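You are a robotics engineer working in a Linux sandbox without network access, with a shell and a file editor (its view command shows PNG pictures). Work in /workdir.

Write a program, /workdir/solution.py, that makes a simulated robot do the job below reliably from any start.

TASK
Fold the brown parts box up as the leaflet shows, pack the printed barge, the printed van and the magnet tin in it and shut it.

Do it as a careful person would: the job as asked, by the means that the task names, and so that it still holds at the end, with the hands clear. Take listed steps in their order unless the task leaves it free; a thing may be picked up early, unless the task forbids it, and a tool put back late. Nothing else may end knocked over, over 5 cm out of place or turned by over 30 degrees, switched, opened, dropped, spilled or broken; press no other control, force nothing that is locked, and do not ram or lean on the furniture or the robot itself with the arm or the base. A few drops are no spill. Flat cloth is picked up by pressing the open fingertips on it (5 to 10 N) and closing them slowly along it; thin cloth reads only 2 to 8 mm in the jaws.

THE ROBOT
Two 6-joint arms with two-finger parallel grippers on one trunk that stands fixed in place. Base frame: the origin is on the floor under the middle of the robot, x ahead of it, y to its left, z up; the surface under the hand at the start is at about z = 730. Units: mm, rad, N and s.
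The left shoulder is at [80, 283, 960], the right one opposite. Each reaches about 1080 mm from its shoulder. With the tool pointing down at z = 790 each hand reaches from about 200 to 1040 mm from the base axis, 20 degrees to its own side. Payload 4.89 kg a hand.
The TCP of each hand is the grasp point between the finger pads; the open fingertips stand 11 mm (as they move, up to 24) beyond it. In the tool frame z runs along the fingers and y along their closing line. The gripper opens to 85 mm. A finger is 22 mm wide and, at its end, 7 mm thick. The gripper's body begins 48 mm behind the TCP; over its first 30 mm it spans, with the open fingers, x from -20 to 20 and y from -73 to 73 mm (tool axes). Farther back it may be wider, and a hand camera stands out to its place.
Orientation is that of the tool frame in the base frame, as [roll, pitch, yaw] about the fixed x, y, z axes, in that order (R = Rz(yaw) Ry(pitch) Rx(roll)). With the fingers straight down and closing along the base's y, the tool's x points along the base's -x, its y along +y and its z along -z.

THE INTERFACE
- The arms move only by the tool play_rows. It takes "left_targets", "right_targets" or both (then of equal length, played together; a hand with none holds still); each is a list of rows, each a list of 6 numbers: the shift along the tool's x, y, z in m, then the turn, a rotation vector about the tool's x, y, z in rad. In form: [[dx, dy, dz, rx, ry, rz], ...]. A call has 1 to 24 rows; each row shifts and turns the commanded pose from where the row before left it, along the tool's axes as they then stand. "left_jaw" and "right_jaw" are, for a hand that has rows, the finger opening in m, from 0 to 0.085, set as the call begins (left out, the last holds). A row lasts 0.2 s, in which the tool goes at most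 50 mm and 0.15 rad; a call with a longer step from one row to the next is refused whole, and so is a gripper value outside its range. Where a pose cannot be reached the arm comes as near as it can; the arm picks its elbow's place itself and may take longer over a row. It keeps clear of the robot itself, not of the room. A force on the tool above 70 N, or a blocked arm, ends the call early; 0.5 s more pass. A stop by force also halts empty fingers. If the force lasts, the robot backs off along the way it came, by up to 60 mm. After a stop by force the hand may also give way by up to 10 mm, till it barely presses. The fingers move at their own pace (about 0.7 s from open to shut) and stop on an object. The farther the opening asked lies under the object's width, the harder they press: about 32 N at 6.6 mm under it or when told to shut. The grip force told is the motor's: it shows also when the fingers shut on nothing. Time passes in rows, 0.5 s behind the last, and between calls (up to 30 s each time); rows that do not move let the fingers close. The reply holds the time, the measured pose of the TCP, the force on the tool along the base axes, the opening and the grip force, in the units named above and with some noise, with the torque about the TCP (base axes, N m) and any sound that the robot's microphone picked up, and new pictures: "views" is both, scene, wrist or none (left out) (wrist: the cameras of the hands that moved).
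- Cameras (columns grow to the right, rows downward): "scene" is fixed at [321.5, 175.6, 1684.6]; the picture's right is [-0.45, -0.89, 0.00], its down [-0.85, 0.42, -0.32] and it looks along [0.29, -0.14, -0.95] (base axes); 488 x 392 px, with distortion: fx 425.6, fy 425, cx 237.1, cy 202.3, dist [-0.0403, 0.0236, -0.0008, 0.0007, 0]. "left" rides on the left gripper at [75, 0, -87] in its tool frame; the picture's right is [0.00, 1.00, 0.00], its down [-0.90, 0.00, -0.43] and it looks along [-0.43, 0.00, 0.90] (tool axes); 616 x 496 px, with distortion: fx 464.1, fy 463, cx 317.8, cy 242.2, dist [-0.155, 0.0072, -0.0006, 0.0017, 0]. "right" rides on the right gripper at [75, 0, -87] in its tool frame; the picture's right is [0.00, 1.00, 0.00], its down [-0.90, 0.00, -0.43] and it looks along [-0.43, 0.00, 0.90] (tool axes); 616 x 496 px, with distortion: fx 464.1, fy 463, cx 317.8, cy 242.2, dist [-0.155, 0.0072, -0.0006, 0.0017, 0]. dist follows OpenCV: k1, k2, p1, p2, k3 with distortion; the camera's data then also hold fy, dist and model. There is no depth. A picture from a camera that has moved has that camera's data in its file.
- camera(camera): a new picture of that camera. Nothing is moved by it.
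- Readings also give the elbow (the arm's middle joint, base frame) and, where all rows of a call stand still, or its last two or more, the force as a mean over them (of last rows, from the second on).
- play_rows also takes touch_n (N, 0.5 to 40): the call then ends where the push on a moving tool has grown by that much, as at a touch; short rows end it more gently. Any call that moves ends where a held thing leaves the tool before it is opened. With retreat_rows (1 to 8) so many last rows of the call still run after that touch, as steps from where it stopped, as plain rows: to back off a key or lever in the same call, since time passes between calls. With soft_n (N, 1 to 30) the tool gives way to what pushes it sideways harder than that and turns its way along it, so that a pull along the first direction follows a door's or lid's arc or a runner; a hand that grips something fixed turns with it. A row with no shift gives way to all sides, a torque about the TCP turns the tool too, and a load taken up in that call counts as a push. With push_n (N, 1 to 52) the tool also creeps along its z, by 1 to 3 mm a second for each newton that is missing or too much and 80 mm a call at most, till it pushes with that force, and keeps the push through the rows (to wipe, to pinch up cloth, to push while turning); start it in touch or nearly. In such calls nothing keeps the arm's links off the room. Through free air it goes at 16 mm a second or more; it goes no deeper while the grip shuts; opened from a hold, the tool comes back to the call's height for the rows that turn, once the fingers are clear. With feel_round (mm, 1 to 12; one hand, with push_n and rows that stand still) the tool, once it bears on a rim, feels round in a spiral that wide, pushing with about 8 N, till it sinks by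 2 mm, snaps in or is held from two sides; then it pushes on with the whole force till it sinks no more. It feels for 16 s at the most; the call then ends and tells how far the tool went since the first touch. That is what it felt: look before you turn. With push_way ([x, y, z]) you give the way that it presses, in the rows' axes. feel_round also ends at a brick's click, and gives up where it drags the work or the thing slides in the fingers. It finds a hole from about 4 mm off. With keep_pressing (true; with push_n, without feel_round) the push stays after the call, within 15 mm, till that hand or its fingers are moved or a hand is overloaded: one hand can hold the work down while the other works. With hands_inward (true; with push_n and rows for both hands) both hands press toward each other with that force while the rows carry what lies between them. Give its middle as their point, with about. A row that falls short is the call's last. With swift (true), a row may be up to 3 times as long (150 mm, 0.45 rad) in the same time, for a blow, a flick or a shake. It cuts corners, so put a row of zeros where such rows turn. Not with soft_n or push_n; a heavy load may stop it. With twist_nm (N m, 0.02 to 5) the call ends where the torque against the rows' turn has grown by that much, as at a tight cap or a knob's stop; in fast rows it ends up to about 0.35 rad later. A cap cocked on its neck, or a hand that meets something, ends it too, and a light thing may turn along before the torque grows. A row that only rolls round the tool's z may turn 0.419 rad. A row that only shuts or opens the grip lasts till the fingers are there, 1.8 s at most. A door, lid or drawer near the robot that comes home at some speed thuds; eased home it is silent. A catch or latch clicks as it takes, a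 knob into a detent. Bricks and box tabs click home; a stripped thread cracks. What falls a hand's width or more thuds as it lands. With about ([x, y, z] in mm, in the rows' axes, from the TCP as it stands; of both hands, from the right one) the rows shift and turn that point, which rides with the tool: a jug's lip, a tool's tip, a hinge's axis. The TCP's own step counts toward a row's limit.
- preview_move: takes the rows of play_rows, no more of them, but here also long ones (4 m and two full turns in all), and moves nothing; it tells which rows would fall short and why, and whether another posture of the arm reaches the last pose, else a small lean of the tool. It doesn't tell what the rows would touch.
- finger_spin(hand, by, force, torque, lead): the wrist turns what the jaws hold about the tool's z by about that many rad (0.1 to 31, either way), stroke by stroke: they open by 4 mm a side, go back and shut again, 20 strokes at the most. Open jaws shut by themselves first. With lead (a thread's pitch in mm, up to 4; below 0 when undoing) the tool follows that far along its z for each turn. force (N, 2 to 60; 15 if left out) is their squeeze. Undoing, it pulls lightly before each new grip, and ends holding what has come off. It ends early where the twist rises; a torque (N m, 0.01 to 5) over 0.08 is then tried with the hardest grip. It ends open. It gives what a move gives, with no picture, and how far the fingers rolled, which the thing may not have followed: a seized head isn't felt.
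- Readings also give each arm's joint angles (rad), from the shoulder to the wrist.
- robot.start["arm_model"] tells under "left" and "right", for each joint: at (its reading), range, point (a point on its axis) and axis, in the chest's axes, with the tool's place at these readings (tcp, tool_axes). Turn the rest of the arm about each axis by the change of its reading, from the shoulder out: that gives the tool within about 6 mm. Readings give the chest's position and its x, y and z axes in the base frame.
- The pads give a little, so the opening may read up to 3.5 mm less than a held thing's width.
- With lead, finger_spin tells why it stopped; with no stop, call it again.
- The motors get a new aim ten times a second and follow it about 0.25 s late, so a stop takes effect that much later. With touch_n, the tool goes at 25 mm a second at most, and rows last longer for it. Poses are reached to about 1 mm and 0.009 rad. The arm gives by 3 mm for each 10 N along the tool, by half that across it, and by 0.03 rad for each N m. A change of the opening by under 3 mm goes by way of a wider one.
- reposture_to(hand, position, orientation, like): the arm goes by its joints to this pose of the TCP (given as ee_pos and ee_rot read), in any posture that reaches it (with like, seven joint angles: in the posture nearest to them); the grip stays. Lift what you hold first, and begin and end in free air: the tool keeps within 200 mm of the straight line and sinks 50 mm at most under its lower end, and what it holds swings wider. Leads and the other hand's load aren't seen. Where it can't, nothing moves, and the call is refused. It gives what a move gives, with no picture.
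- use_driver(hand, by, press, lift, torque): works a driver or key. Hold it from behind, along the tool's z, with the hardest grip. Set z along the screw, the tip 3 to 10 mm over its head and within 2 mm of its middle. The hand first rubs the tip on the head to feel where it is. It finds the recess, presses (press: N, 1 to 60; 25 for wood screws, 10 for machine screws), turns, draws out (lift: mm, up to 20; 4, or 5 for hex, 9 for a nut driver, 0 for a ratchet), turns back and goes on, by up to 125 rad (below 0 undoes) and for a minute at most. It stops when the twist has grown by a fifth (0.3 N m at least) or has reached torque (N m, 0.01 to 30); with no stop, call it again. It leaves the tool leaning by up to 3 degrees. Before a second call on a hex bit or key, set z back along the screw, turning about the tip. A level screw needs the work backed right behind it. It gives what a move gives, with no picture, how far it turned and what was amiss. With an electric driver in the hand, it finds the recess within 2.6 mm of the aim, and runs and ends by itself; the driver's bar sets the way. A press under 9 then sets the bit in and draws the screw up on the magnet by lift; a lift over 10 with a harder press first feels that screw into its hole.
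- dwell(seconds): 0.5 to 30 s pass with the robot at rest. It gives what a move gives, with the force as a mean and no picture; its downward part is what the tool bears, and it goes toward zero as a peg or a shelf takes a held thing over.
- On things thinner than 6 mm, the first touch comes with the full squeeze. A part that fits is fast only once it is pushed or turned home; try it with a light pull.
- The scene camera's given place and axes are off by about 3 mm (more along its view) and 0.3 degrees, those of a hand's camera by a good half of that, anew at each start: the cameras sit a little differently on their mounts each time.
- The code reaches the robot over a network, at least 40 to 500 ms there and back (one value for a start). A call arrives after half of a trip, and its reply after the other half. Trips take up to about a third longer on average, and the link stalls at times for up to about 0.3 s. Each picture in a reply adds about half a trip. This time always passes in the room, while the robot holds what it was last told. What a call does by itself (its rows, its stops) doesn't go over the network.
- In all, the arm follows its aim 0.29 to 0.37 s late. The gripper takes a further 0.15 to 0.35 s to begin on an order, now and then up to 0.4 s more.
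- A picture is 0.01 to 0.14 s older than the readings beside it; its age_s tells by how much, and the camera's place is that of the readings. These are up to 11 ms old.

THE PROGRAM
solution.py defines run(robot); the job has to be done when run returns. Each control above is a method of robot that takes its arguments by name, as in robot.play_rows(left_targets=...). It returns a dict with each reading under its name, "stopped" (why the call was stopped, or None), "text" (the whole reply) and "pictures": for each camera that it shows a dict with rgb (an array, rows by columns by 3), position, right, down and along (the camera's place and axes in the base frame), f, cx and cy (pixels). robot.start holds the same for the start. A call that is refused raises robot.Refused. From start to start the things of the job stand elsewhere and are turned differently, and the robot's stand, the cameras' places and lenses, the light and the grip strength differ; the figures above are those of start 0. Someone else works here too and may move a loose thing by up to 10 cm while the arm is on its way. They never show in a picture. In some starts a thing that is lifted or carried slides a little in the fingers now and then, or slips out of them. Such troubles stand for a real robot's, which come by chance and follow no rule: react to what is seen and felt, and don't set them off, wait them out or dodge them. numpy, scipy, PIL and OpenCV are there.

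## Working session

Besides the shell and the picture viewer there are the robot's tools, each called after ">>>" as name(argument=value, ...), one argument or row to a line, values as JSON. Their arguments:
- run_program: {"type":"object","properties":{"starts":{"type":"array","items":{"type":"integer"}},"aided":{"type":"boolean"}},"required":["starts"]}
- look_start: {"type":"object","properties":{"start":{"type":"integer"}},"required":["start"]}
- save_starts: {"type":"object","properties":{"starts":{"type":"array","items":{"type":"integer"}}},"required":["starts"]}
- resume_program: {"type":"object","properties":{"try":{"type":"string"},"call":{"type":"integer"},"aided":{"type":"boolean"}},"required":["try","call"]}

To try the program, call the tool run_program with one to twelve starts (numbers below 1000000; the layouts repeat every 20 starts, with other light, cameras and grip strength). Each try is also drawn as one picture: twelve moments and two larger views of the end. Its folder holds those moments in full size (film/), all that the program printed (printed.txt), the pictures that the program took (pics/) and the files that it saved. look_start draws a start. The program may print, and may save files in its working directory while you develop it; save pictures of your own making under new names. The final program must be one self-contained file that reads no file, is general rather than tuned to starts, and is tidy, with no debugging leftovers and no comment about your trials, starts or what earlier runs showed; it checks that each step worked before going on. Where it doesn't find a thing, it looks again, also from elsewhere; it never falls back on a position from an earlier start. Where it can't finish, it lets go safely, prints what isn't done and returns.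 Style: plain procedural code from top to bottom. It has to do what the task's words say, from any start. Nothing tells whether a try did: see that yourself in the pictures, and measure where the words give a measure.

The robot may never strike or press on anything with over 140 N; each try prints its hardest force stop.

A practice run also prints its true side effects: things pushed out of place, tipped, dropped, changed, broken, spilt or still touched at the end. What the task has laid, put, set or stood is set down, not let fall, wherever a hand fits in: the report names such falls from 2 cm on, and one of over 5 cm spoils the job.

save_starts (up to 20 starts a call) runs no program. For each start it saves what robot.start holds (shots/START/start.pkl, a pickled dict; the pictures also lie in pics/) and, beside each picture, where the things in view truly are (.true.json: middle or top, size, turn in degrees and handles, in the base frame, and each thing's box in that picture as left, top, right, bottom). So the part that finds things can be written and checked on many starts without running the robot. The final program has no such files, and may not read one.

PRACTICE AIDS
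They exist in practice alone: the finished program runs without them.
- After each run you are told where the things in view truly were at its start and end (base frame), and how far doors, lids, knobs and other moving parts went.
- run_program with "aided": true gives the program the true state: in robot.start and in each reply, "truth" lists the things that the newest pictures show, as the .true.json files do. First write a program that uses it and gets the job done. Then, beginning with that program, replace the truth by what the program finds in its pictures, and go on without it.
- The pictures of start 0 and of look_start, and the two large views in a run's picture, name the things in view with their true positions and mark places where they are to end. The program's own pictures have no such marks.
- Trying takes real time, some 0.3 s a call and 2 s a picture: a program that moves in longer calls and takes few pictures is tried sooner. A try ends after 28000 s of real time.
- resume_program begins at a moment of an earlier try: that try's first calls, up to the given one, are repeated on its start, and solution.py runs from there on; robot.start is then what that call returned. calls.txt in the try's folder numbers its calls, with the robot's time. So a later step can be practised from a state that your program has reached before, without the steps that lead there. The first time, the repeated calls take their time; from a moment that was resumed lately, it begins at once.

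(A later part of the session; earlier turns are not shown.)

```bash
cd /workdir; sed -n 400,700p src/p8*.py; cat src/p9*.py
```

```text
        if push > 29:
            break
        reach += min(6, (40 - push) / 4)
        if reach > 28 or reach > 0 and push < 3:
            raise Trouble('the inner wall does not bear on the fingers')
    move(hand, placed(np.array([at_inner_wall((reach, -6)), at_inner_wall((reach - 6, -6))])), 2, rest=3)
    push = force(hand, level(BACK))
    if push > 8:
        nudge(hand, box_way(level(BACK)) * push / 8, 1, rest=2)


def gather_front(hand, way):
    """Close the jaws on a front that is creased and half up: one finger raises it, the other folds it in."""
    wide = [placed(astride_tab(way, (reach, 20), 45, 80)) for reach in (46, 16, -14)]
    travel(hand, backed(wide[0], 50), jaw=80)
    move(hand, wide[:2], 6)
    if move(hand, wide[2], 2, touch_n=6):
        box_felt(hand, astride_tab(way, (0, 20), 45, 80))
    for point, lean, width in GATHER_FRONT:
        move(hand, placed(astride_tab(way, point, lean, width)), 5, rest=2, jaw=width)
        if opening(hand) > width + 8:
            raise Trouble('the inner wall jams')
    move(hand, placed(astride_tab(way)), rest=8, jaw=0)


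def leave_inner_wall(hand):
    """Ease the fingers off the floor and away from the inner wall, so that its tabs pass over their slots."""
    here = measured(hand)
    move(hand, [raised(here, 2), shifted(here, box_way((0, 4, 3)))], 1, rest=2)
    nudge(hand, box_way((0, 10, 4)), 3)
    withdraw(hand, 70)


def press_wall_top(hand, way):
    """Press on the top of the front wall, with the first hold that has room and a free way to it."""
    options = []
    for hold, room in zip(placed(wall_top_holds(way)), wall_top_room(hand, way, table_frame(state.box))):
        margin = best_route(hand, approach(hold)).margin if room > -15 else room
        options.append((min(room - 3, margin + 3, 0), hold))
        if options[-1][0] == 0:
            break
    pin(hand, max(options, key=lambda option: option[0])[1], 45)
    wait(2)


def pinch_tabs(hand):
    """Pinch the inner wall against the front wall, lightly and hard by turns, till both tabs click home."""
    for width in (14, 0, 15, 10.5) * 4:
        if state.clicks < 2:
            move(hand, state.aim[hand], rest=6, jaw=width)
    move(hand, state.aim[hand], rest=4, jaw=opening(hand) + 14)


def fold_front():
    """Fold the front wall up and its inner wall over, and press on their top till the tabs are home."""
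    standing = state.folds.get('front wall', 0)
    if standing > 82:
        state.folds.update(LOCKED_FRONT)
        return
    creased = standing > 35
    if creased:
        make_room(['half-raised front'])
    roles = begin('half-raised front' if creased else 'front', (0, -100), 45)
    hand, way, state.clicks = roles.worker, roles.way, 0
    if creased:
        gather_front(hand, way)
    else:
        roll_front(hand)
    state.folds.update(LOCKED_FRONT)
    unpin()
    withdraw(roles.holder, 50)
    box_felt(hand, astride_tab(way) if creased else at_inner_wall((-8, 2)))
    press_wall_top(roles.holder, way)
    if not creased:
        leave_inner_wall(hand)
        if state.clicks < 2:
            travel(hand, raised(placed(astride_tab(way)), 70), jaw=36)
            if move(hand, placed(astride_tab(way)), 5, touch_n=8):
                raise Trouble('the jaws do not go over the front wall')
    if opening(hand) > 4:
        pinch_tabs(hand)
    end(roles)
    confirm(['front wall'], (0, 10), slack=7 if state.clicks < 2 else 22)


def fold_wing(label):
    """Fold a wing in while the lid still lies on the table, which backs it."""
    name, side = f'{label} wing', SIDES[label]
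    crease, out = (77 * side, 176), (side, 0)
    roles = begin(name, (90 * side, 120))
    lift_edge(roles.worker, crease, out, 37.5)
    fold_over(roles.worker, sweep_path(crease, out, 37.5, 170, depth=9), 2)
    state.folds[name] = 96
    end(roles)
    confirm([name], (0, 110))


def lift_flap():
    """Start the flap's crease.  It has to stay springy, for it holds the shut lid by its pressure."""
    roles = begin('flap', (0, 190))
    lift_edge(roles.worker, (0, 219.6), BACK, 37.4, top=65)
    state.folds['flap'] = 30
    end(roles)
    inspect(focus=(0, 110))


def raise_back_wall():
    """Fold the flap up, lift the lid by its root, and fold the back wall up against the ears."""
    if not state.folds['flap']:
        make_room(['flap', 'lid'])
        lift_flap()
    roles = begin('lid', (0, 150))
    hand = roles.worker
    if state.folds.get('back wall', 0) + state.folds.get('lid', 0) < 15:
        path = placed(sweep_path((0, 219.6), BACK, 37.4, 84, lean=0))
        travel(hand, raised(path[0], 50))
        glide(hand, raised(path[0], 5), 10)
        move(hand, path, 5, rest=4)
        state.folds['flap'] = 51 if force(hand, level(BACK)) > 1.1 else 0
        if not state.folds['flap']:
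            raise Trouble('the flap does not bear on the fingers')
        move(hand, placed(at_back((162, 8), 0)), 4, rest=2)
        edge = placed(at_back((158.6, 0), 0))
        edge[2, 3] = touch_down(hand) + 0.5
        if not push_and_lift(hand, edge, BACK, LID, 60, 8):
            raise Trouble('the lid would not come up')
        nudge(hand, box_way((0, 75, 0)), 10)
        state.folds['lid'] = 28
    path = placed(RAISE_BACK_WALL)
    travel(hand, backed(path[0], 30))
    state.folds.update({'back wall': 47, 'lid': 27})
    move(hand, path, 7, rest=2)
    wait(4)
    move(hand, placed(LEAVE_BACK_WALL), 10)
    retreat(hand, backed(state.aim[hand], 70))
    unpin()
    withdraw(roles.holder, 60)
    confirm(['back wall'], (0, 0))


# ------------------------------------------------------------------------ packing and shutting

def clear_of_the_walls(name, place):
    """Whether an item lies in the box and leaves room for the wings and the flap to come down."""
    points = carried(np.linalg.inv(table_frame(state.box)), item_points(name, place))
    return abs(points[:, 0]).max() < 74 and -48 < points[:, 1].min() and points[:, 1].max() < 60


def place_in_box(name, box):
    _, middle, angle, _ = ITEMS[name]
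    return np.array([*carried(table_frame(box), level(middle))[:2], box[2] + angle])


def packing_reach(box):
    """How well the arms reach the items' places while the box lies here."""
    return min(max(clearance(hand, table_frame(place_in_box(name, box)) @ grip)[0]
                   for hand, (grip, _, _) in product(HANDS, grips(name, True))) for name in ITEMS)


def handy(name, place):
    """Whether one hand can take an item from this place straight into the box."""
    return grip_room(name, place) > 0 and plan_carry(name, place, place_in_box(name, state.box), True).room > -12


def takes_the_place(other, name):
    """Whether another item lies in this one's place in the box, or where the jaws have to go there."""
    place, (grip, width, _) = place_in_box(name, state.box), next(grips(name, True))
    points = item_points(other, state.items[other])
    return overlap(name, [place], points) > 1 or jaws_blocked(item_frame(place) @ grip, width, points)


def put_aside(name):
    loosen(name)
    shift_item(name, free_spot(name, keep_out(['lid'], state.box), to_pack=True))


def pack_next(name):
    """Put an item in the box; or first move aside what takes its place, or itself if it is hard to get at."""
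    hindering = [other for other in ITEMS if other != name and takes_the_place(other, name)]
    if hindering:
        put_aside(hindering[-1])
    elif not in_box(state.items[name]) and not handy(name, state.items[name]):
        put_aside(name)
    else:
        loosen(name)
        shift_item(name, place_in_box(name, state.box))
        state.packed.add(name)


def pack(*names):
    """Put these items in the box in their order, and see that they lie there."""
    for _ in range(8):
        waiting = [name for name in names if name not in state.packed]
        if waiting:
            pack_next(waiting[0])
    seen = note_items(inspect(focus=(0, 0)), names, state.box, 150, 1.0, 0.5)
    state.packed &= {name for name in seen if clear_of_the_walls(name, state.items[name])}
    astray = [name for name in names if name not in state.packed]
    if astray:
        raise Trouble(f'the {astray[0]} is not in its place')


def shut_lid():
    """Bring the lid over, tuck its flap in behind the front wall, and press it home."""
    roles = begin('lid', (0, 20))
    back, front = roles.worker, roles.holder
    path = placed(BRING_LID)
    travel(back, backed(path[0], 60))
    glide(back, path[0], 10)
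    move(back, path, 5, rest=2)
    state.folds.update({'back wall': 88, 'lid': 60})
    unpin()
    glide(front, backed(state.aim[front], 25), 10)
    glide(front, placed(TUCK_FLAP[0]), 10)
    move(front, placed(TUCK_FLAP), 4, rest=2)
    move(back, placed(LOWER_LID), 4, rest=2)
    glide(front, placed(LEAVE_FLAP), 10)
    move(back, placed(PRESS_LID), 4, rest=2)
    wait(3)
    state.folds.update({'back wall': 90, 'lid': 91, 'flap': 88})
    nudge(back, UP * 15, 4)
    withdraw(back)
    if not lid_is_down():
        raise Trouble('the lid did not stay shut')


# ------------------------------------------------------------------------------------- the job

def start(robot):
    state.robot, state.reading = robot, robot.start
    state.aim = {hand: measured(hand) for hand in HANDS}
    state.zero = {hand: np.zeros(3) for hand in HANDS}
    state.mounts = {name: np.zeros(3) for name in ('scene', *HANDS)}
    state.table, state.lowest, state.box, state.clicks = 730.0, np.inf, None, 0
    state.folds, state.items, state.colours, state.plan = {}, {}, {}, {}
    state.packed, state.unsure, state.shunned = set(), [], []
    state.load = state.carrier = state.pinning = None
    state.scenery = cKDTree(np.zeros((1, 3)))
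    size = int(2 * MAP_HALF * CELL)
    state.bare, state.covered, state.leaflets, state.mat = np.zeros((4, size, size), bool)


def let_go(hand):
    """Set down what a hand holds, and take it off the work."""
    if state.load and hand == state.carrier:
        state.load = None
        if opening(hand) > 10:
            move(hand, raised(state.aim[hand], state.table + 18 - state.aim[hand][2, 3]), 4, touch_n=2.5)
    if hand == state.pinning:
        unpin()
    if state.aim[hand][2, 3] < state.table + 170:
        if opening(hand) > 4:
            move(hand, state.aim[hand], rest=4, jaw=min(85, opening(hand) + 14))
        retreat(hand, backed(state.aim[hand], 90), 10)


def look_again():
    """Find the box, the angles of the unsure creases and the loose items afresh."""
    if state.items:
        park_both()
        scene, folds = take_picture('scene'), state.folds
        see_box(scene)
        state.folds = folds
        at_the_box = note_items(inspect(), ITEMS, state.box, 150, 1.0)
        locate_items([name for name in ITEMS if name not in at_the_box | state.packed], scene)


def persevere(steps, creases, action, *arguments):
    """Make room for these steps and do the action; after trouble, look again and try anew."""
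    state.unsure = []
    for attempt in range(1, TRIES + 1):
        try:
            if attempt > 1:
                look_again()
            if steps:
                make_room(steps)
            return action(*arguments)
        except Trouble as trouble:
            print(f'{action.__name__}: {trouble}')
            state.unsure = creases
            for hand in sorted(HANDS, key=lambda hand: hand == state.pinning):
                with suppress(Trouble):
                    let_go(hand)
            if attempt == TRIES:
                raise


def find_everything():
    locate_items(list(ITEMS), survey())


def jobs():
    """The job's parts in order: words, the steps to make room for, the creases at stake, the action."""
    tray, lid = ['right side', 'left side', 'front'], ['right wing', 'left wing', 'flap', 'lid']
    right, left = ([f'{label} {part}' for part in ('side', 'front ear', 'back ear')] for label in SIDES)
    return [
        ('find the box and the items', [], [], find_everything),
        ('fold the right side', tray, right[:1], fold_side, 'right'),
        ('fold the left side', tray, left[:1], fold_side, 'left'),
        ('fold the right ears', tray, right, fold_ears, 'right'),
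        ('fold the left ears', tray[1:], left, fold_ears, 'left'),
        ('fold and lock the front wall', tray[2:], list(LOCKED_FRONT), fold_front),
        ('fold the right wing', lid, ['right wing'], fold_wing, 'right'),
        ('fold the left wing', lid[1:], ['left wing'], fold_wing, 'left'),
        ('crease the flap', lid[2:], [], lift_flap),
        ('raise the back wall', lid[3:], ['back wall', 'lid'], raise_back_wall),
        *[(f'pack the {name}', [], [], pack, *list(ITEMS)[:count]) for count, name in enumerate(ITEMS, 1)],
        ('shut the lid', lid[3:], ['back wall', 'lid', 'flap'], shut_lid),
        ('take the hands away', [], [], park_both),
    ]


def run(robot):
    start(robot)
    left = jobs()
    try:
        while left:
            persevere(*left[0][1:])
            left.pop(0)
    except Trouble:
        print('Not done: ' + ', '.join(job[0] for job in left))
    else:
        print('The box is folded, packed and shut.')
```

```bash
cd /workdir; cat src/p1*.py src/p2*.py; cat src/dev.py; cat dev/r.sh; cat tmp/build.sh
```

```text
"""Fold the parts box, pack the barge, the van and the tin in it, and shut it.

Lengths are in mm, forces in N and angles in degrees.  A pose is a 4 x 4 matrix.  The box
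frame lies on the table under the middle of the box's floor, x to its right, y toward its lid.
"""
from contextlib import suppress
from itertools import product
from types import SimpleNamespace

import cv2
import numpy as np
from scipy.spatial import cKDTree
from scipy.spatial.transform import Rotation

HANDS = {'left': 1, 'right': -1}
OTHER = {'left': 'right', 'right': 'left'}
SIDES = {'right': 1, 'left': -1}
UP = np.array([0.0, 0.0, 1.0])
FRONT, BACK = (0, -1), (0, 1)
CARD = 3.0
TRIES = 6
MAP_MIDDLE, MAP_HALF = (600, -100), 800
CELL = 0.4  # map cells to the mm

# Each item: its length, width and height, then its middle and the heading of its length in the
# box, and whether the jaws close along its length.
ITEMS = {
    'van': ((48, 24, 19), (27, -16), 0, False),
    'barge': ((86, 31, 18), (-40, 4), 90, False),
    'tin': ((54, 40, 17), (27, 26), 0, True),
}


def both_halves(points):
    """An outline that is symmetric in x, from its right half."""
    return points + [(-x, y) for x, y in points[::-1]]


# Each panel of the flat blank: its parent, a point of its crease, the way out from it, its outline.
PANELS = {
    'floor': (None, None, None, both_halves([(81.5, -61.5), (81.5, 61.5)])),
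    'front wall': ('floor', (0, -61.5), FRONT, both_halves([(83, -106.5), (83, -61.5)])),
    'wall top': ('front wall', (0, -106.5), FRONT, both_halves([(78.5, -113.2), (78.5, -106.5)])),
    'inner wall': ('wall top', (0, -113.2), FRONT, both_halves(
        [(27, -156), (27, -159), (62, -159), (62, -156), (76, -156), (76, -113.2)])),
    'back wall': ('floor', (0, 61.5), BACK, both_halves([(83, 61.5), (83, 106.5)])),
    'lid': ('back wall', (0, 106.5), BACK, both_halves([(77, 106.5), (77, 219.6)])),
    'flap': ('lid', (0, 219.6), BACK, both_halves([(72, 219.6), (72, 240), (60, 257)])),
}
for _name, _sign in SIDES.items():
    for _panel, _parent, (_x, _y), (_dx, _dy), _outline in (
        ('side', 'floor', (81.5, 0), (1, 0), [(81.5, -58.5), (126.5, -58.5), (126.5, 58.5), (81.5, 58.5)]),
        ('front ear', _name + ' side', (104, -58.5), FRONT,
         [(84.5, -58.5), (84.5, -116), (115, -116), (124.5, -96), (124.5, -58.5)]),
        ('back ear', _name + ' side', (104, 58.5), BACK,
         [(84.5, 58.5), (84.5, 110.5), (115, 110.5), (124.5, 91), (124.5, 58.5)]),
        ('wing', 'lid', (77, 176), (1, 0),
         [(77, 113), (93, 119), (102, 131), (114.5, 153), (114.5, 199), (77, 213)]),
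    ):
        PANELS[f'{_name} {_panel}'] = (
            _parent, (_sign * _x, _y), (_sign * _dx, _dy), [(_sign * x, y) for x, y in _outline])

LOCKED_FRONT = {'front wall': 89, 'wall top': 86, 'inner wall': 93}
SPRUNG_FRONT = {'front wall': 50, 'wall top': 45, 'inner wall': 55}

state = SimpleNamespace()


class Trouble(Exception):
    """A step could not be done."""


# ------------------------------------------------------------------------------------ geometry

def unit(vector):
    vector = np.asarray(vector, float)
    return vector / np.linalg.norm(vector, axis=-1, keepdims=True)


def heading(angle):
    return np.array([np.cos(np.radians(angle)), np.sin(np.radians(angle))])


def bearing(vector):
    return np.degrees(np.arctan2(vector[1], vector[0]))


def wrapped(angle, period=360):
    return (angle + period / 2) % period - period / 2


def level(xy, z=0.0):
    return np.array([xy[0], xy[1], z], float)


def pose(position, axes):
    matrix = np.eye(4)
    matrix[:3, :3], matrix[:3, 3] = axes, position
    return matrix


def shifted(poses, offset):
    return pose(offset, np.eye(3)) @ poses


def raised(poses, height):
    return shifted(poses, UP * height)


def backed(poses, distance):
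    return poses @ pose(-UP * distance, np.eye(3))


def carried(frame, points):
    return np.asarray(points, float) @ frame[:3, :3].T + frame[:3, 3]


def table_frame(place):
    """The frame on the table at a place (x, y, heading)."""
    cos, sin = heading(place[2])
    return pose(level(place, state.table), [[cos, -sin, 0], [sin, cos, 0], [0, 0, 1]])


def tool_axes(out, lean=0.0):
    """Fingers down, the camera toward `out`, and the wrist leaning that way."""
    out = unit(level(out))
    cos, sin = heading(lean)
    x, z = out * cos - UP * sin, -out * sin - UP * cos
    return np.column_stack([x, np.cross(z, x), z])


def tip_depth(opening):
    """How far the fingertips stand beyond the TCP."""
    return np.sqrt(57.15 ** 2 - (opening / 2 - 4.9) ** 2) - 32.05


def box_faces(folds):
    """Both faces of every panel in the box frame, for the given crease angles."""
    frames, faces = {}, {}
    for name, (parent, crease, out, outline) in PANELS.items():
        frames[name] = frames.get(parent, np.eye(4))
        if folds.get(name):
            turn = cv2.Rodrigues(np.array([out[1], -out[0], 0]) * np.radians(folds[name]))[0]
            pivot = level(crease, CARD / 2)
            frames[name] = frames[name] @ pose(pivot - turn @ pivot, turn)
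        corners = [(x, y, z) for z in (0, CARD) for x, y in outline]
        faces[name] = carried(frames[name], corners).reshape(2, -1, 3)
    return faces


# ----------------------------------------------------------------------------------- arm model

FINGER_SPHERES, HAND_SPHERES, UPPER_ARM_SPHERES = slice(5, 13), slice(0, 18), slice(-6, None)


def arm_joints(hand, poses):
    """The arm's joint points for each tool pose, and how many mm it is from the end of its reach."""
    side = HANDS[hand]
    base = np.array([60.0, 420.0 * side, 960.0])
    along = poses[:, :3, 2]
    wrist = poses[:, :3, 3] - 242 * along
    offset = wrist - base
    radius = np.hypot(offset[:, 0], offset[:, 1])
    pan = np.arctan2(offset[:, 1], offset[:, 0]) + side * np.arcsin(np.minimum(134 / radius, 1))
    ahead = np.column_stack([np.cos(pan), np.sin(pan), 0 * pan])
    inward = side * np.cross(ahead, UP)
    link = side * unit(np.cross(inward, along))
    bend = wrist - 100 * link
    forward, upward = ((bend - base) * ahead).sum(1), bend[:, 2] - base[2]
    span = np.hypot(forward, upward)
    rise = np.arctan2(upward, forward) + np.arccos(
        np.clip((425 ** 2 + span ** 2 - 392 ** 2) / (850 * span), -1, 1))
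    elbow = base + 425 * (ahead * np.cos(rise)[:, None] + UP * np.sin(rise)[:, None])
    spin = np.degrees(np.arctan2((link * poses[:, :3, 1]).sum(1), -(link * poses[:, :3, 0]).sum(1)))
    spare = np.min([800 - span, span - 158, radius - 190, 4 * (172 - abs(spin))], axis=0)
    return SimpleNamespace(base=base, inward=inward, elbow=elbow, bend=bend, wrist=wrist, link=link,
                           spin=spin, spare=spare)


def arm_spheres(hand, poses, opening=0.0):
    """Spheres that cover the gripper closely and the arm's links with some room to spare."""
    finger = opening / 2
    gripper = [(0, 0, -60, 34), (0, 0, -100, 40), (0, 0, -140, 42), (78, 0, -94, 28), (-38, 0, -99, 24)]
    for side in (1, -1):
        gripper += [(0, side * (finger + 3), tip_depth(opening) - 11, 12), (0, side * (finger + 5), -8, 14),
                    (0, side * (14 + 0.9 * finger), -28, 19), (0, side * (42 + finger / 5), -58, 22)]
    gripper = np.array(gripper, float)
    centres = [np.einsum('nij,kj->nki', poses[:, :3, :3], gripper[:, :3]) + poses[:, None, :3, 3]]
    radii = [gripper[:, 3]]
    arm = arm_joints(hand, poses)
    along, inward = poses[:, :3, 2], arm.inward
    for start, end, count, radius in (
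        (arm.wrist + 55 * along, arm.wrist - 20 * along, 3, 52),
        (arm.wrist - 50 * arm.link, arm.bend - 10 * arm.link, 2, 52),
        (arm.bend - 45 * inward, arm.bend - 145 * inward, 3, 52),
        (arm.bend - 127 * inward, arm.elbow + 7 * inward, 8, 52),
        (arm.elbow + 20 * inward, arm.elbow + 150 * inward, 3, 70),
        (arm.elbow + 138 * inward, arm.base + 138 * inward, 6, 80),
    ):
        centres.append(np.linspace(start, end, count, axis=1))
        radii.append(np.full(count, radius))
    return np.concatenate(centres, 1), np.concatenate(radii), arm.spare


def least_gap(centres, radii, other_centres, other_radii):
    """For each pose, the least distance between two sets of spheres."""
    distances = np.linalg.norm(centres[:, :, None] - other_centres[:, None], axis=-1)
    return (distances - radii[:, None] - other_radii).min((1, 2))


def clearance(hand, poses, opening=0.0, obstacles=(), other=None):
    """For each pose, the arm's least distance from its limits, itself, the obstacles and the other arm."""
    centres, radii, least = arm_spheres(hand, np.reshape(poses, (-1, 4, 4)), opening)
    beyond_bar = np.maximum(centres[..., [0, 2]] - [160, 800], 0)
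    least = np.minimum(least, (np.linalg.norm(beyond_bar, axis=-1) - radii).min(1))
    least = np.minimum(least, least_gap(centres[:, HAND_SPHERES], radii[HAND_SPHERES],
                                        centres[:, UPPER_ARM_SPHERES], radii[UPPER_ARM_SPHERES]))
    for tree in obstacles:
        least = np.minimum(least, (tree.query(centres, distance_upper_bound=130)[0] - radii).min(1) - 4)
    if other is not None:
        least = np.minimum(least, least_gap(centres, radii, *other[:2]))
    return least


def measured(hand):
    turn = Rotation.from_euler('xyz', state.reading[hand + '_ee_rot'])
    return pose(state.reading[hand + '_ee_pos'], turn.as_matrix())


def spheres_now(hand):
    return arm_spheres(hand, measured(hand)[None], np.clip(state.reading[hand + '_opening'], 0, 85))


# ---- dev wrapper
import pickle as _pk, time as _t, traceback as _tb, os as _os
np.set_printoptions(suppress=True,precision=1,linewidth=200)
_L=open('log.txt','w')
def log(*a): _L.write(' '.join(map(str,a))+'\n'); _L.flush()
_T={}; _N=[0]
class _R:
    def __init__(s,r): s.r=r; s.start=r.start; s.Refused=r.Refused
    def __getattr__(s,n):
        def f(**k):
            import sys
            fr=sys._getframe(1); names=[]
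            while fr and len(names)<7:
                if fr.f_code.co_name not in('play','move','nudge','run','persevere','go','<module>','<lambda>'): names.append(fr.f_code.co_name)
                if fr.f_code.co_name=='run': break
                fr=fr.f_back
            r=getattr(s.r,n)(**k); _N[0]+=1
            t=r.get('truth')
            if t:
                t=t.get('things',t) if isinstance(t,dict) else t
                _T.clear(); _T.update({x['name'].replace('brown parts box ',''):x for x in t})
            if n=='camera':
                log(_N[0],'CAM',k['camera'],'<'.join(names[1:4]),' '.join(f"{''.join(w[0] for w in m.split())}={x['now']:.0f}" for m,x in sorted(_T.items()) if abs(x.get('now',0))>1))
            else:
                hs=[h for h in HANDS if h+'_targets' in k] or list(HANDS)
                B=table_frame(state.box) if state.box is not None else np.eye(4)
                heard=[l for l in r['text'].split('\n') if l.startswith('heard') or 'short' in l]
                log(_N[0],'%.0fs'%r['clock'],'<'.join(names[:3]),*['%s %s F%s op%.1f'%(h[0],carried(np.linalg.inv(B),r[h+'_ee_pos']),np.array(r[h+'_force'])@B[:3,:3],r[h+'_opening']) for h in hs],(r['stopped'] or '')[:110],*heard)
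            return r
        return f
def _wrap(name,after):
    f=globals()[name]
    def g(*a,**k):
        t=_t.time(); r=f(*a,**k); after(r,a,_t.time()-t); return r
    globals()[name]=g
def _box():
    b=_T.get('brown parts box')
    return ' err %s %.1f'%(state.box[:2]-b['centre'][:2],wrapped(state.box[2]-b['yaw'])) if b and state.box is not None else ''
_wrap('fit_box',lambda r,a,t:log('   fit %.2f'%r.agreement,r.place,{''.join(w[0] for w in n.split()):round(r.folds[n]) for n in (a[3] if len(a)>3 else ())},'%.1fs'%t))
_wrap('see_box',lambda r,a,t:log('   SEE',a[0]['name'],r,_box()))
_wrap('calibrate',lambda r,a,t:log('   CAL',state.mounts,_box()))
_wrap('best_place',lambda r,a,t:log('   PLACE',r,r-state.box,'%.0fs'%t))
_IN={'van':'printed van','tin':'magnet tin','barge':'printed barge'}
_wrap('find_items',lambda r,a,t:log('   ITEMS',list(a[1]),*['%s %s'%(n,(p[:2]-_T[_IN[n]]['centre'][:2],round(wrapped(p[2]-_T[_IN[n]]['yaw'],180))) if _IN[n] in _T else p) for n,p in r.items()]))
_wrap('lid_is_down',lambda r,a,t:log('   LID',r))
def checkpoint(tag):
    d={k:v for k,v in vars(state).items() if k not in('robot','reading')}
    _pk.dump((_N[0],d),open('ck_%s.pkl'%tag,'wb')); log('== CHECKPOINT',tag,'call',_N[0])
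def restore(robot,path):
    n,d=_pk.load(open(path,'rb')); vars(state).update(d); state.robot=robot; state.reading=robot.start; _N[0]=n
PEEK=True
def peek(c,force=False):
    if PEEK or force:
        r=state.robot.camera(camera=c); n=sum(l.count('click') for l in r['text'].splitlines() if 'heard' in l); state.clicks+=n
        if n: log('   CLICK',n)

_print=print
def print(*a): log('!!',*a); _print(*a)
def go(robot,ck=None,first=0,last=99):
    robot=_R(robot)
    if ck: restore(robot,ck)
    else: start(robot)
    try:
        for i,job in enumerate(jobs()):
            if first<=i<=last:
                persevere(*job[1:]); checkpoint('j%d'%i)
        if last==99:
            for h in HANDS: park(h)
            peek('scene',True)
    except Exception:
        log(_tb.format_exc()); _print(_tb.format_exc()[-300:])
# r.sh RUN JOB [last] : build a resume script that goes on after job JOB of RUN
R=$(ls -d /workdir/runs/$1 /workdir/runs/$1_* 2>/dev/null | tail -1)
echo "TRIES=${T:-2}
def run(robot): go(robot,'$R/ck_j$2.pkl',$(($2+1)),${3:-99})" > /workdir/dev/res.py
sh /workdir/tmp/build.sh dev/res.py; grep "CHECKPOINT j$2 " $R/log.txt
cd /workdir; cat src/p[0-9]*.py src/dev.py $1 > solution.py; python3 -m py_compile solution.py && python3 -m pyflakes solution.py 2>/dev/null | head
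```

```bash
cd /workdir; cp -r src tmp/src_057; cat src/p[0-9]*.py > solution.py; cat dev/k2.py; grep -n "" runs/057_start135/log.txt | sed -n '/CHECKPOINT j9/,$p' | cut -c1-220 | head -150
```

```text
def run(robot):
    R=robot; robot=_R(robot); start(robot)
    for hand in HANDS:
        glide(hand, raised(state.aim[hand], max(0, state.table + 320 - state.aim[hand][2, 3])), jaw=0); park(hand)
    rng=np.random.default_rng(1); n=0; out=[]
    while n<700:
        h=('left','right')[n%2]; far=n%10>=8
        p=np.array([rng.uniform(120,1050),HANDS[h]*rng.uniform(-450,800),rng.uniform(750,1050) if rng.random()<.4 else rng.uniform(750,830)])
        P=pose(p,tool_axes(heading(rng.uniform(0,360)),rng.uniform(-35,50)))
        a=arm_joints(h,P[None]); span=np.linalg.norm((a.bend-a.base)-((a.bend-a.base)*a.inward).sum()*a.inward)
        c=clearance(h,P,0,(),spheres_now(OTHER[h]))[0]
        if not 0<c<45: continue
        via=raised(P,1050-p[2]); path=np.concatenate([blend(h,state.aim[h],via),blend(h,via,P)])
        if clearance(h,path,0,(),spheres_now(OTHER[h])).min()<0: continue
        path=path[np.unique(np.linspace(0,len(path)-1,min(24,len(path))).round().astype(int))]
        rows=[]; last=state.aim[h]
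        for q in path:
            s,t=apart(last,q); rows.append(np.r_[last[:3,:3].T@s/1000,t].tolist()); last=q
        try: t=R.preview_move(**{h+'_targets':rows})['text']
        except R.Refused as e: t='REFUSED '+str(e)
        n+=1; out.append((h,path,t))
        if 'fall short' in t or 'REFUSED' in t: log(h,p,'c%.0f span%.0f spin%.0f'%(c,span,a.spin[0]),len(rows),t[:170])
    _pk.dump(out,open('prev.pkl','wb')); log('n',n)
553:== CHECKPOINT j9 call 398
554:399 1316s retreat<glide<travel r [ 175.1 -191.1  137.6] F[ 0.9 -0.7 -0.4] op85.2 
555:400 CAM right pick<shift_item<pack_next fw=89 iw=89 lfe=90 ls=91 rbe=87 rfe=90 rlw=95 rs=91 wt=90
556:   ITEMS ['van'] van (array([0.1, 1. ]), -1)
557:401 1319s retreat<glide<pick r [ 175.6 -192.5   88.1] F[ 0.2  0.1 -0.7] op45.9 
558:402 1322s pick<shift_item<pack_next r [ 172.5 -191.5   28.5] F[ 0.2 -0.2 -0.8] op45.9 
559:403 1325s pick<shift_item<pack_next r [ 172.5 -191.4   28.1] F[-1.1  0.4 -0.1] op23.9 
560:404 1327s retreat<glide<pick r [ 173.2 -191.    93.8] F[ 0.1 -0.1 -0.4] op23.9 
561:405 1333s retreat<glide<travel r [ 26.7 -15.7  94.9] F[ 0.1 -0.3  0.1] op23.9 
562:406 1334s retreat<glide<travel r [ 26.7 -15.7  95. ] F[ 0.2 -0.5 -0.1] op23.9 
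563:407 1338s set_down<shift_item<pack_next r [ 27.  -15.3  30.9] F[1.1 0.3 0.3] op23.9 stopped in row 18 (right hand): the force on the tool changed by as much as was asked; the commanded pose now 
564:408 1340s set_down<shift_item<pack_next r [ 27.1 -15.4  31. ] F[ 0.3 -0.2  0.9] op33.1 
565:409 1343s retreat<set_down<shift_item r [ 26.1 -16.4 110.4] F[-0.9  1.  -0.2] op33.1 
566:410 1346s retreat<glide<travel r [ 29.7 -12.4 269.9] F[0.2 0.8 0.4] op85.2 
567:411 CAM right look_from<look_down<inspect fw=89 iw=89 lfe=90 llw=95 l=24 lf=51 rbe=87 rfe=90 rlw=95 rs=91 wt=90
568:   fit 0.95 [ 371.6 -420.5  351.9] {} 0.5s
569:   SEE right True  err [-0.4 -0.5] -0.1
570:   ITEMS ['van', 'barge', 'tin'] van (array([-1.1, -0.5]), 0) barge (array([-1.1, -1.8]), 0)
571:   ITEMS ['van'] van (array([-0.4, -0.5]), 0)
572:== CHECKPOINT j10 call 411
573:412 1358s retreat<glide<travel r [209.5  12.8 139.4] F[ 0.7 -0.3  0. ] op85.2 
574:413 CAM right pick<shift_item<put_aside bw=45 fw=89 iw=89 l=24 lf=51 rbe=87 rfe=90 rlw=95 rs=91 wt=90
575:   ITEMS ['barge'] barge (array([-1.1, -0.8]), 0)
576:414 1361s retreat<glide<pick r [208.4  12.4  86.6] F[0.2 0.1 0.1] op53.4 
577:415 1364s pick<shift_item<put_aside r [208.9  12.8  26.4] F[-0.2  0.6  0.8] op53.4 
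578:416 1366s pick<shift_item<put_aside r [208.8  12.7  26.5] F[0.  0.  0.5] op30.9 
579:417 1369s retreat<glide<pick r [209.   11.9  91.9] F[ 0.6 -0.  -1.9] op30.9 
580:418 1371s retreat<glide<travel r [178.6 113.   91.5] F[ 0.7 -0.   0.5] op30.9 
581:419 1376s set_down<shift_item<put_aside r [178.7 113.2  26.4] F[0.7 0.1 0.4] op30.9 stopped in row 18 (right hand): the force on the tool changed by as much as was asked; the commanded pose now 
582:420 1378s set_down<shift_item<put_aside r [178.6 113.2  26.4] F[0.3 0.5 0.4] op40.2 
583:421 1381s retreat<set_down<shift_item r [178.7 112.7 106.7] F[ 0.5 -1.  -0.8] op40.2 
584:422 1388s retreat<glide<travel r [-208.4 -393.2  320.8] F[-0.9 -0.1 -0.2] op40.2 
585:423 1389s retreat<glide<travel r [-208.4 -393.2  320.7] F[-0.5 -0.1 -0.5] op40.2 
586:424 1395s retreat<glide<travel l [163.3 142.7 145.8] F[0.6 0.2 0.2] op85.2 
587:425 1396s retreat<glide<travel l [177.3 113.4 138.3] F[-0.5  0.   0.1] op85.2 
588:426 CAM left pick<shift_item<pack_next bw=45 iw=89 lbe=87 llw=95 l=24 lf=51 rbe=87 rfe=90 rlw=95 rs=91 wt=90
589:   ITEMS ['barge'] barge (array([-1.1, -0.8]), 0)
590:427 1399s retreat<glide<pick l [179.  112.5  86.5] F[0.1 0.7 0.4] op53.0 
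591:428 1402s pick<shift_item<pack_next l [178.4 112.4  26.7] F[ 0.5  0.1 -0.3] op53.0 
592:429 1404s pick<shift_item<pack_next l [178.5 112.5  26.8] F[-0.6  0.5 -0.2] op30.8 
593:430 1407s retreat<glide<pick l [179.  113.1  94. ] F[-0.4 -0.6 -1.7] op30.8 
594:431 1413s retreat<glide<travel l [-40.3   2.8  94.7] F[ 0.3 -0.6 -0.2] op30.8 
595:432 1417s set_down<shift_item<pack_next l [-39.6   4.7  29.5] F[0.1 0.3 0.5] op30.8 stopped in row 18 (left hand): the force on the tool changed by as much as was asked; the commanded pose now l
596:433 1419s set_down<shift_item<pack_next l [-39.7   4.8  29.6] F[0.3 0.3 0.4] op40.6 
597:434 1422s retreat<set_down<shift_item l [-39.3   4.2 109.6] F[-0.8 -0.1 -0.4] op40.6 
598:435 1428s retreat<glide<travel l [-163.7  736.7  287.6] F[-0.2 -0.6 -0.2] op40.6 
599:436 1431s retreat<glide<travel l [-189.4  882.6  325.1] F[ 0.1 -0.5  0.9] op40.6 
600:437 1435s retreat<glide<travel r [ 28.4 -12.  270.4] F[-0.4 -0.6 -0.8] op84.8 
601:438 CAM right look_from<look_down<inspect fw=89 iw=89 lfe=90 ls=91 l=18 lf=40 rbe=86 rfe=90 rlw=95 rs=91 wt=90
602:   fit 0.93 [ 358.7 -341.9  356.2] {} 0.4s
603:   SEE right True  err [-0.3 -0.9] -0.8
604:   ITEMS ['van', 'barge', 'tin'] van (array([-0.6, -0.3]), -2) barge (array([-2.3,  0.4]), 0)
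605:   ITEMS ['van', 'barge'] van (array([-1.3,  0.1]), -2) barge (array([-2.3,  1.1]), 0)
606:== CHECKPOINT j11 call 438
607:439 1445s retreat<glide<travel r [-26.4  28.4 138.5] F[0.8 0.4 0.7] op84.8 
608:440 CAM right pick<shift_item<put_aside bw=35 fw=89 iw=89 lbe=87 lfe=90 llw=95 ls=91 l=18 lf=40 rbe=86 rlw=95 wt=90
609:   ITEMS ['barge'] barge (array([-1.3, -0.9]), 0)
610:441 1447s retreat<glide<pick r [-26.8  16.1  91.1] F[-0.8  0.8  0.7] op43.5 
611:442 1451s pick<shift_item<put_aside r [-29.6   4.3  31.9] F[-0.2  1.3 -0.2] op43.5 
612:443 1453s pick<shift_item<put_aside r [-29.8   4.4  31.6] F[-0.3 -0.1  1.4] op31.3 
613:444 1456s retreat<glide<pick r [-28.8   9.3  95.5] F[-0.5 -0.   0. ] op31.3 
614:445 1459s retreat<glide<travel r [176.5  22.   92.2] F[-0.3  0.2  0.2] op31.3 
615:446 1464s set_down<shift_item<put_aside r [182.2  19.1  28.8] F[ 0.5 -0.8  0.2] op30.8 stopped in row 18 (right hand): the force on the tool changed by as much as was asked; the commanded pose now 
616:447 1466s set_down<shift_item<put_aside r [181.3  18.5  28.6] F[ 0.3  0.1 -0.2] op39.7 
617:448 1469s retreat<set_down<shift_item r [181.4  19.1 107.9] F[0.4 0.  0.1] op39.7 
618:449 1476s retreat<glide<travel r [-105.  -315.6  258.9] F[-0.9  0.8 -0.3] op39.7 
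619:450 1479s retreat<glide<travel r [-223.2 -450.8  318.8] F[-0.1  0.5  0.4] op39.7 
620:451 1485s retreat<glide<travel l [109.4 206.3 182.4] F[ 0.1  0.7 -0.7] op84.8 
621:452 1487s retreat<glide<travel l [181.2  15.5 138.6] F[-0.2 -0.6  0.3] op84.8 
622:453 CAM left pick<shift_item<pack_next bw=35 fw=89 iw=89 l=18 lf=40 rbe=86 rfe=90 rlw=95 rs=91 wt=90
623:   ITEMS ['barge'] barge (array([-1.3,  1.1]), 0)
624:454 1490s retreat<glide<pick l [178.2  16.4  86.1] F[-0.1  0.5 -0.9] op52.8 
625:455 1493s pick<shift_item<pack_next l [179.4  18.5  27.1] F[-0.7  0.1  0.2] op52.8 
626:456 1496s pick<shift_item<pack_next l [179.6  18.2  27.7] F[-0.7 -0.1 -0.5] op31.0 
627:457 1498s retreat<glide<pick l [178.8  17.3  93. ] F[-0.7 -0.3 -0.7] op31.0 
628:458 1501s retreat<glide<travel l [-40.1   5.1  94.7] F[-0.3 -0.2 -0.5] op31.0 
629:459 1506s set_down<shift_item<pack_next l [-39.    2.9  29.3] F[0.6 0.6 0.2] op31.0 stopped in row 18 (left hand): the force on the tool changed by as much as was asked; the commanded pose now l
630:460 1508s set_down<shift_item<pack_next l [-39.6   3.7  29.4] F[-0.2  0.8 -0.8] op40.6 
631:461 1511s retreat<set_down<shift_item l [-38.3   4.  109.9] F[-0.1 -0.3 -0.9] op40.6 
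632:462 1519s retreat<glide<travel l [-95.9 700.9 290.4] F[-0.7  0.8  0.1] op40.6 
633:463 1522s retreat<glide<travel l [-104.2  816.7  319.1] F[ 0.7 -0.1  0.5] op40.6 
634:464 1525s retreat<glide<travel r [  -2.1 -279.6  135. ] F[ 0.7 -0.2 -0.9] op85.2 
635:465 CAM right pick<shift_item<put_aside bw=35 fw=89 iw=89 lbe=87 lfe=90 ls=91 rbe=86 rfe=90 rs=91 wt=90
636:   ITEMS ['tin'] tin (array([-0.3, -0.4]), 0)
637:466 1528s retreat<glide<pick r [   2.6 -282.4   87.9] F[ 0.3 -0.7 -0.2] op61.9 
638:467 1531s pick<shift_item<put_aside r [   4.3 -279.7   25. ] F[0.4 0.6 0.6] op61.9 
639:468 1534s pick<shift_item<put_aside r [   4.3 -279.7   25. ] F[-0.5  0.2  0.5] op40.1 
640:469 1537s retreat<glide<pick r [   4.5 -280.6   90.8] F[-0.3  0.1  0.2] op40.1 
641:470 1538s retreat<glide<travel r [  -3.  -250.1   89.8] F[ 0.8  0.2 -0.7] op40.1 
642:471 1543s set_down<shift_item<put_aside r [  -3.3 -247.4   24.9] F[0.5 0.7 0. ] op40.1 stopped in row 18 (right hand): the force on the tool changed by as much as was asked; the commanded pose now 
643:472 1545s set_down<shift_item<put_aside r [  -3.3 -247.4   24.9] F[ 0.4 -0.5 -0.4] op48.7 
644:473 1548s retreat<set_down<shift_item r [  -2.9 -248.2  105.9] F[0.9 0.2 0.1] op48.7 
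645:474 1555s retreat<glide<travel r [  -4.3 -248.5  131.8] F[-0.5 -0.7 -0.1] op85.0 
646:475 CAM right pick<shift_item<pack_next bw=35 fw=89 iw=89 lbe=87 lfe=90 ls=91 rbe=86 rfe=90 rs=91 wt=90
647:   ITEMS ['tin'] tin (array([-1.3, -1.4]), 0)
648:476 1558s retreat<glide<pick r [  -4.1 -250.8   84.5] F[ 0.1 -0.8  0.1] op75.9 
649:477 1561s pick<shift_item<pack_next r [  -3.4 -250.7   23.3] F[ 0.4 -0.7 -0.6] op75.9 
650:478 1563s pick<shift_item<pack_next r [  -3.4 -250.5   23.4] F[0.3 0.7 0. ] op53.8 
651:479 1566s retreat<glide<pick r [  -2.5 -249.7   88.9] F[ 0.9 -0.9  0.4] op53.8 
652:480 1571s retreat<glide<travel r [ 17.8 -49.1 128.3] F[-0.   0.1  0.3] op0.0 stopped in row 24 (right hand): the held thing left the tool; the commanded pose is now the measured one heard: thud
653:!! pack: the tin slipped out of the fingers
654:481 1574s retreat<let_go r [ 17.2 -48.1 218.5] F[-0.7  0.4 -0.1] op0.0 
655:482 1579s retreat<glide<travel r [-217.3 -454.2  320.6] F[-0.1 -1.3 -0.4] op0.0 
656:483 CAM scene look_again 
657:   fit 0.35 [ 357.5 -314.9  355.2] {} 0.2s
658:   fit 0.46 [ 358.4 -305.2  355. ] {} 0.1s
659:   SEE scene True  err [ 0.4 -4.2] 0.0
660:484 1585s retreat<glide<travel r [ 29.4  44.6 267.8] F[ 0.1 -1.1  0.8] op85.2 
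661:485 CAM right look_from<look_down<inspect bw=35 fw=89 iw=89 lbe=87 llw=95 l=18 lf=40 rbe=86 rlw=95 rs=91 wt=90
662:   fit 0.76 [ 357.2 -302.   356.2] {} 0.2s
663:   fit 0.52 [ 356.8 -312.3  356.1] {} 0.2s
664:   SEE right True  err [-0.8 -1. ] 1.2
665:   ITEMS ['van', 'barge', 'tin'] van (array([-1.8, -2.3]), -1) barge (array([-2.4, -3. ]), -2) tin (array([-0.4, -2. ]), -3)
666:   ITEMS ['van', 'barge', 'tin'] van (array([-1.8, -2. ]), 2) barge (array([-1.8, -2. ]), -2)
667:   ITEMS ['tin'] tin (array([ 1.2, -1. ]), 0)
668:486 1598s retreat<glide<travel r [  20.5 -135.4  134. ] F[-0.4 -0.4 -0.4] op85.2 
669:487 CAM right pick<shift_item<pack_next bw=35 fw=89 iw=89 lbe=87 llw=95 ls=91 l=18 rbe=86 rlw=95 rs=91 wt=90
670:   ITEMS ['tin'] tin (array([-0.8, -1. ]), 0)
671:488 1601s retreat<glide<pick r [  18.7 -133.3   83.6] F[ 0.2 -0.6 -0.2] op75.9 
672:489 1604s pick<shift_item<pack_next r [  15.4 -132.9   22.5] F[ 0.1  0.5 -0.1] op75.9 
673:490 1606s pick<shift_item<pack_next r [  15.3 -133.    22.6] F[-0.5  0.1 -0.4] op53.8 
674:491 1609s retreat<glide<pick r [  15.5 -132.4   87.4] F[-1.   0.1 -0.1] op53.8 
675:492 1615s retreat<glide<travel r [ 22.2 -36.2 131.2] F[-0.1 -1.1  0.1] op53.8 
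676:493 1618s retreat<glide<travel r [27.2 26.  90.9] F[ 0.3  0.6 -0.5] op53.8 
677:494 1622s set_down<shift_item<pack_next r [26.8 25.4 25.4] F[ 0.5  0.  -0.6] op53.8 stopped in row 18 (right hand): the force on the tool changed by as much as was asked; the commanded pose now 
678:495 1625s set_down<shift_item<pack_next r [26.7 25.4 25.4] F[-1.  -0.3 -0.1] op62.8 
679:496 1628s retreat<set_down<shift_item r [ 26.9  25.5 106.5] F[ 0.1  0.5 -1.2] op62.8 
680:497 1633s retreat<glide<travel r [ 31.7   3.1 268.6] F[-1. -1.  1.] op85.0 
681:498 CAM right look_from<look_down<inspect bw=35 fw=89 iw=89 lbe=87 llw=95 l=18 lf=40 rbe=86 rlw=95 rs=91 wt=90
682:   fit 0.87 [ 357.2 -302.   356.2] {} 0.2s
683:   SEE right True  err [-0.8 -1. ] 1.2
684:   ITEMS ['van', 'barge', 'tin'] van (array([-1.8, -0.7]), -1) barge (array([-2.4, -1.3]), 1) tin (array([-2.1, -0. ]), -2)
685:   ITEMS ['van', 'barge', 'tin'] van (array([-0.8, -1. ]), 2) barge (array([-3.8, -2. ]), 4) tin (array([-1.8, -0. ]), 1)
686:== CHECKPOINT j12 call 498
687:   PLACE [ 357.2 -332.   356.2] [  0. -30.   0.] 22s
688:499 1664s retreat<glide<travel r [-215.2 -494.8  320.8] F[ 0.2 -0.1 -0.1] op85.0 
689:500 1670s retreat<glide<travel r [ -37.5 -103.5  139.6] F[-0.3 -0.1 -0.7] op0.0 
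690:501 1672s retreat<glide<travel r [  1.2 -19.1 101.1] F[ 0.  -0.1 -0.4] op0.0 
691:502 1677s slide_box<make_room r [  0.6 -21.   38. ] F[-0.6  0.5  0. ] op0.0 stopped in row 18 (right hand): the force on the tool changed by as much as was asked; the commanded pose now 
692:!! shut_lid: the box is not where it was seen
693:503 1680s retreat<let_go r [ -1.2 -39.1 126.4] F[ 0.7  0.1 -0.1] op0.0 
694:504 1685s retreat<glide<travel r [-150.3 -360.   263.5] F[-0.2 -0.1  0. ] op0.0 
695:505 1688s retreat<glide<travel r [-211.7 -495.5  322.3] F[-0.2 -0.6 -0.4] op0.0 
696:506 CAM scene look_again 
697:   fit 0.76 [ 359.  -301.9  355.1] {'bw': 36, 'l': 18, 'f': 51} 0.9s
698:   SEE scene True  err [ 1.  -0.9] 0.1
699:507 1695s retreat<glide<travel r [ 27.   45.8 270.7] F[-0.1  0.4  0. ] op84.7 
700:508 CAM right look_from<look_down<inspect bw=35 fw=89 iw=89 lbe=87 llw=95 l=18 lf=40 rbe=86 rlw=95 rs=91 wt=90
701:   fit 0.91 [ 356.8 -302.5  355.1] {'bw': 47, 'l': -1, 'f': 52} 1.4s
702:   SEE right True  err [-1.2 -1.5] 0.1
```

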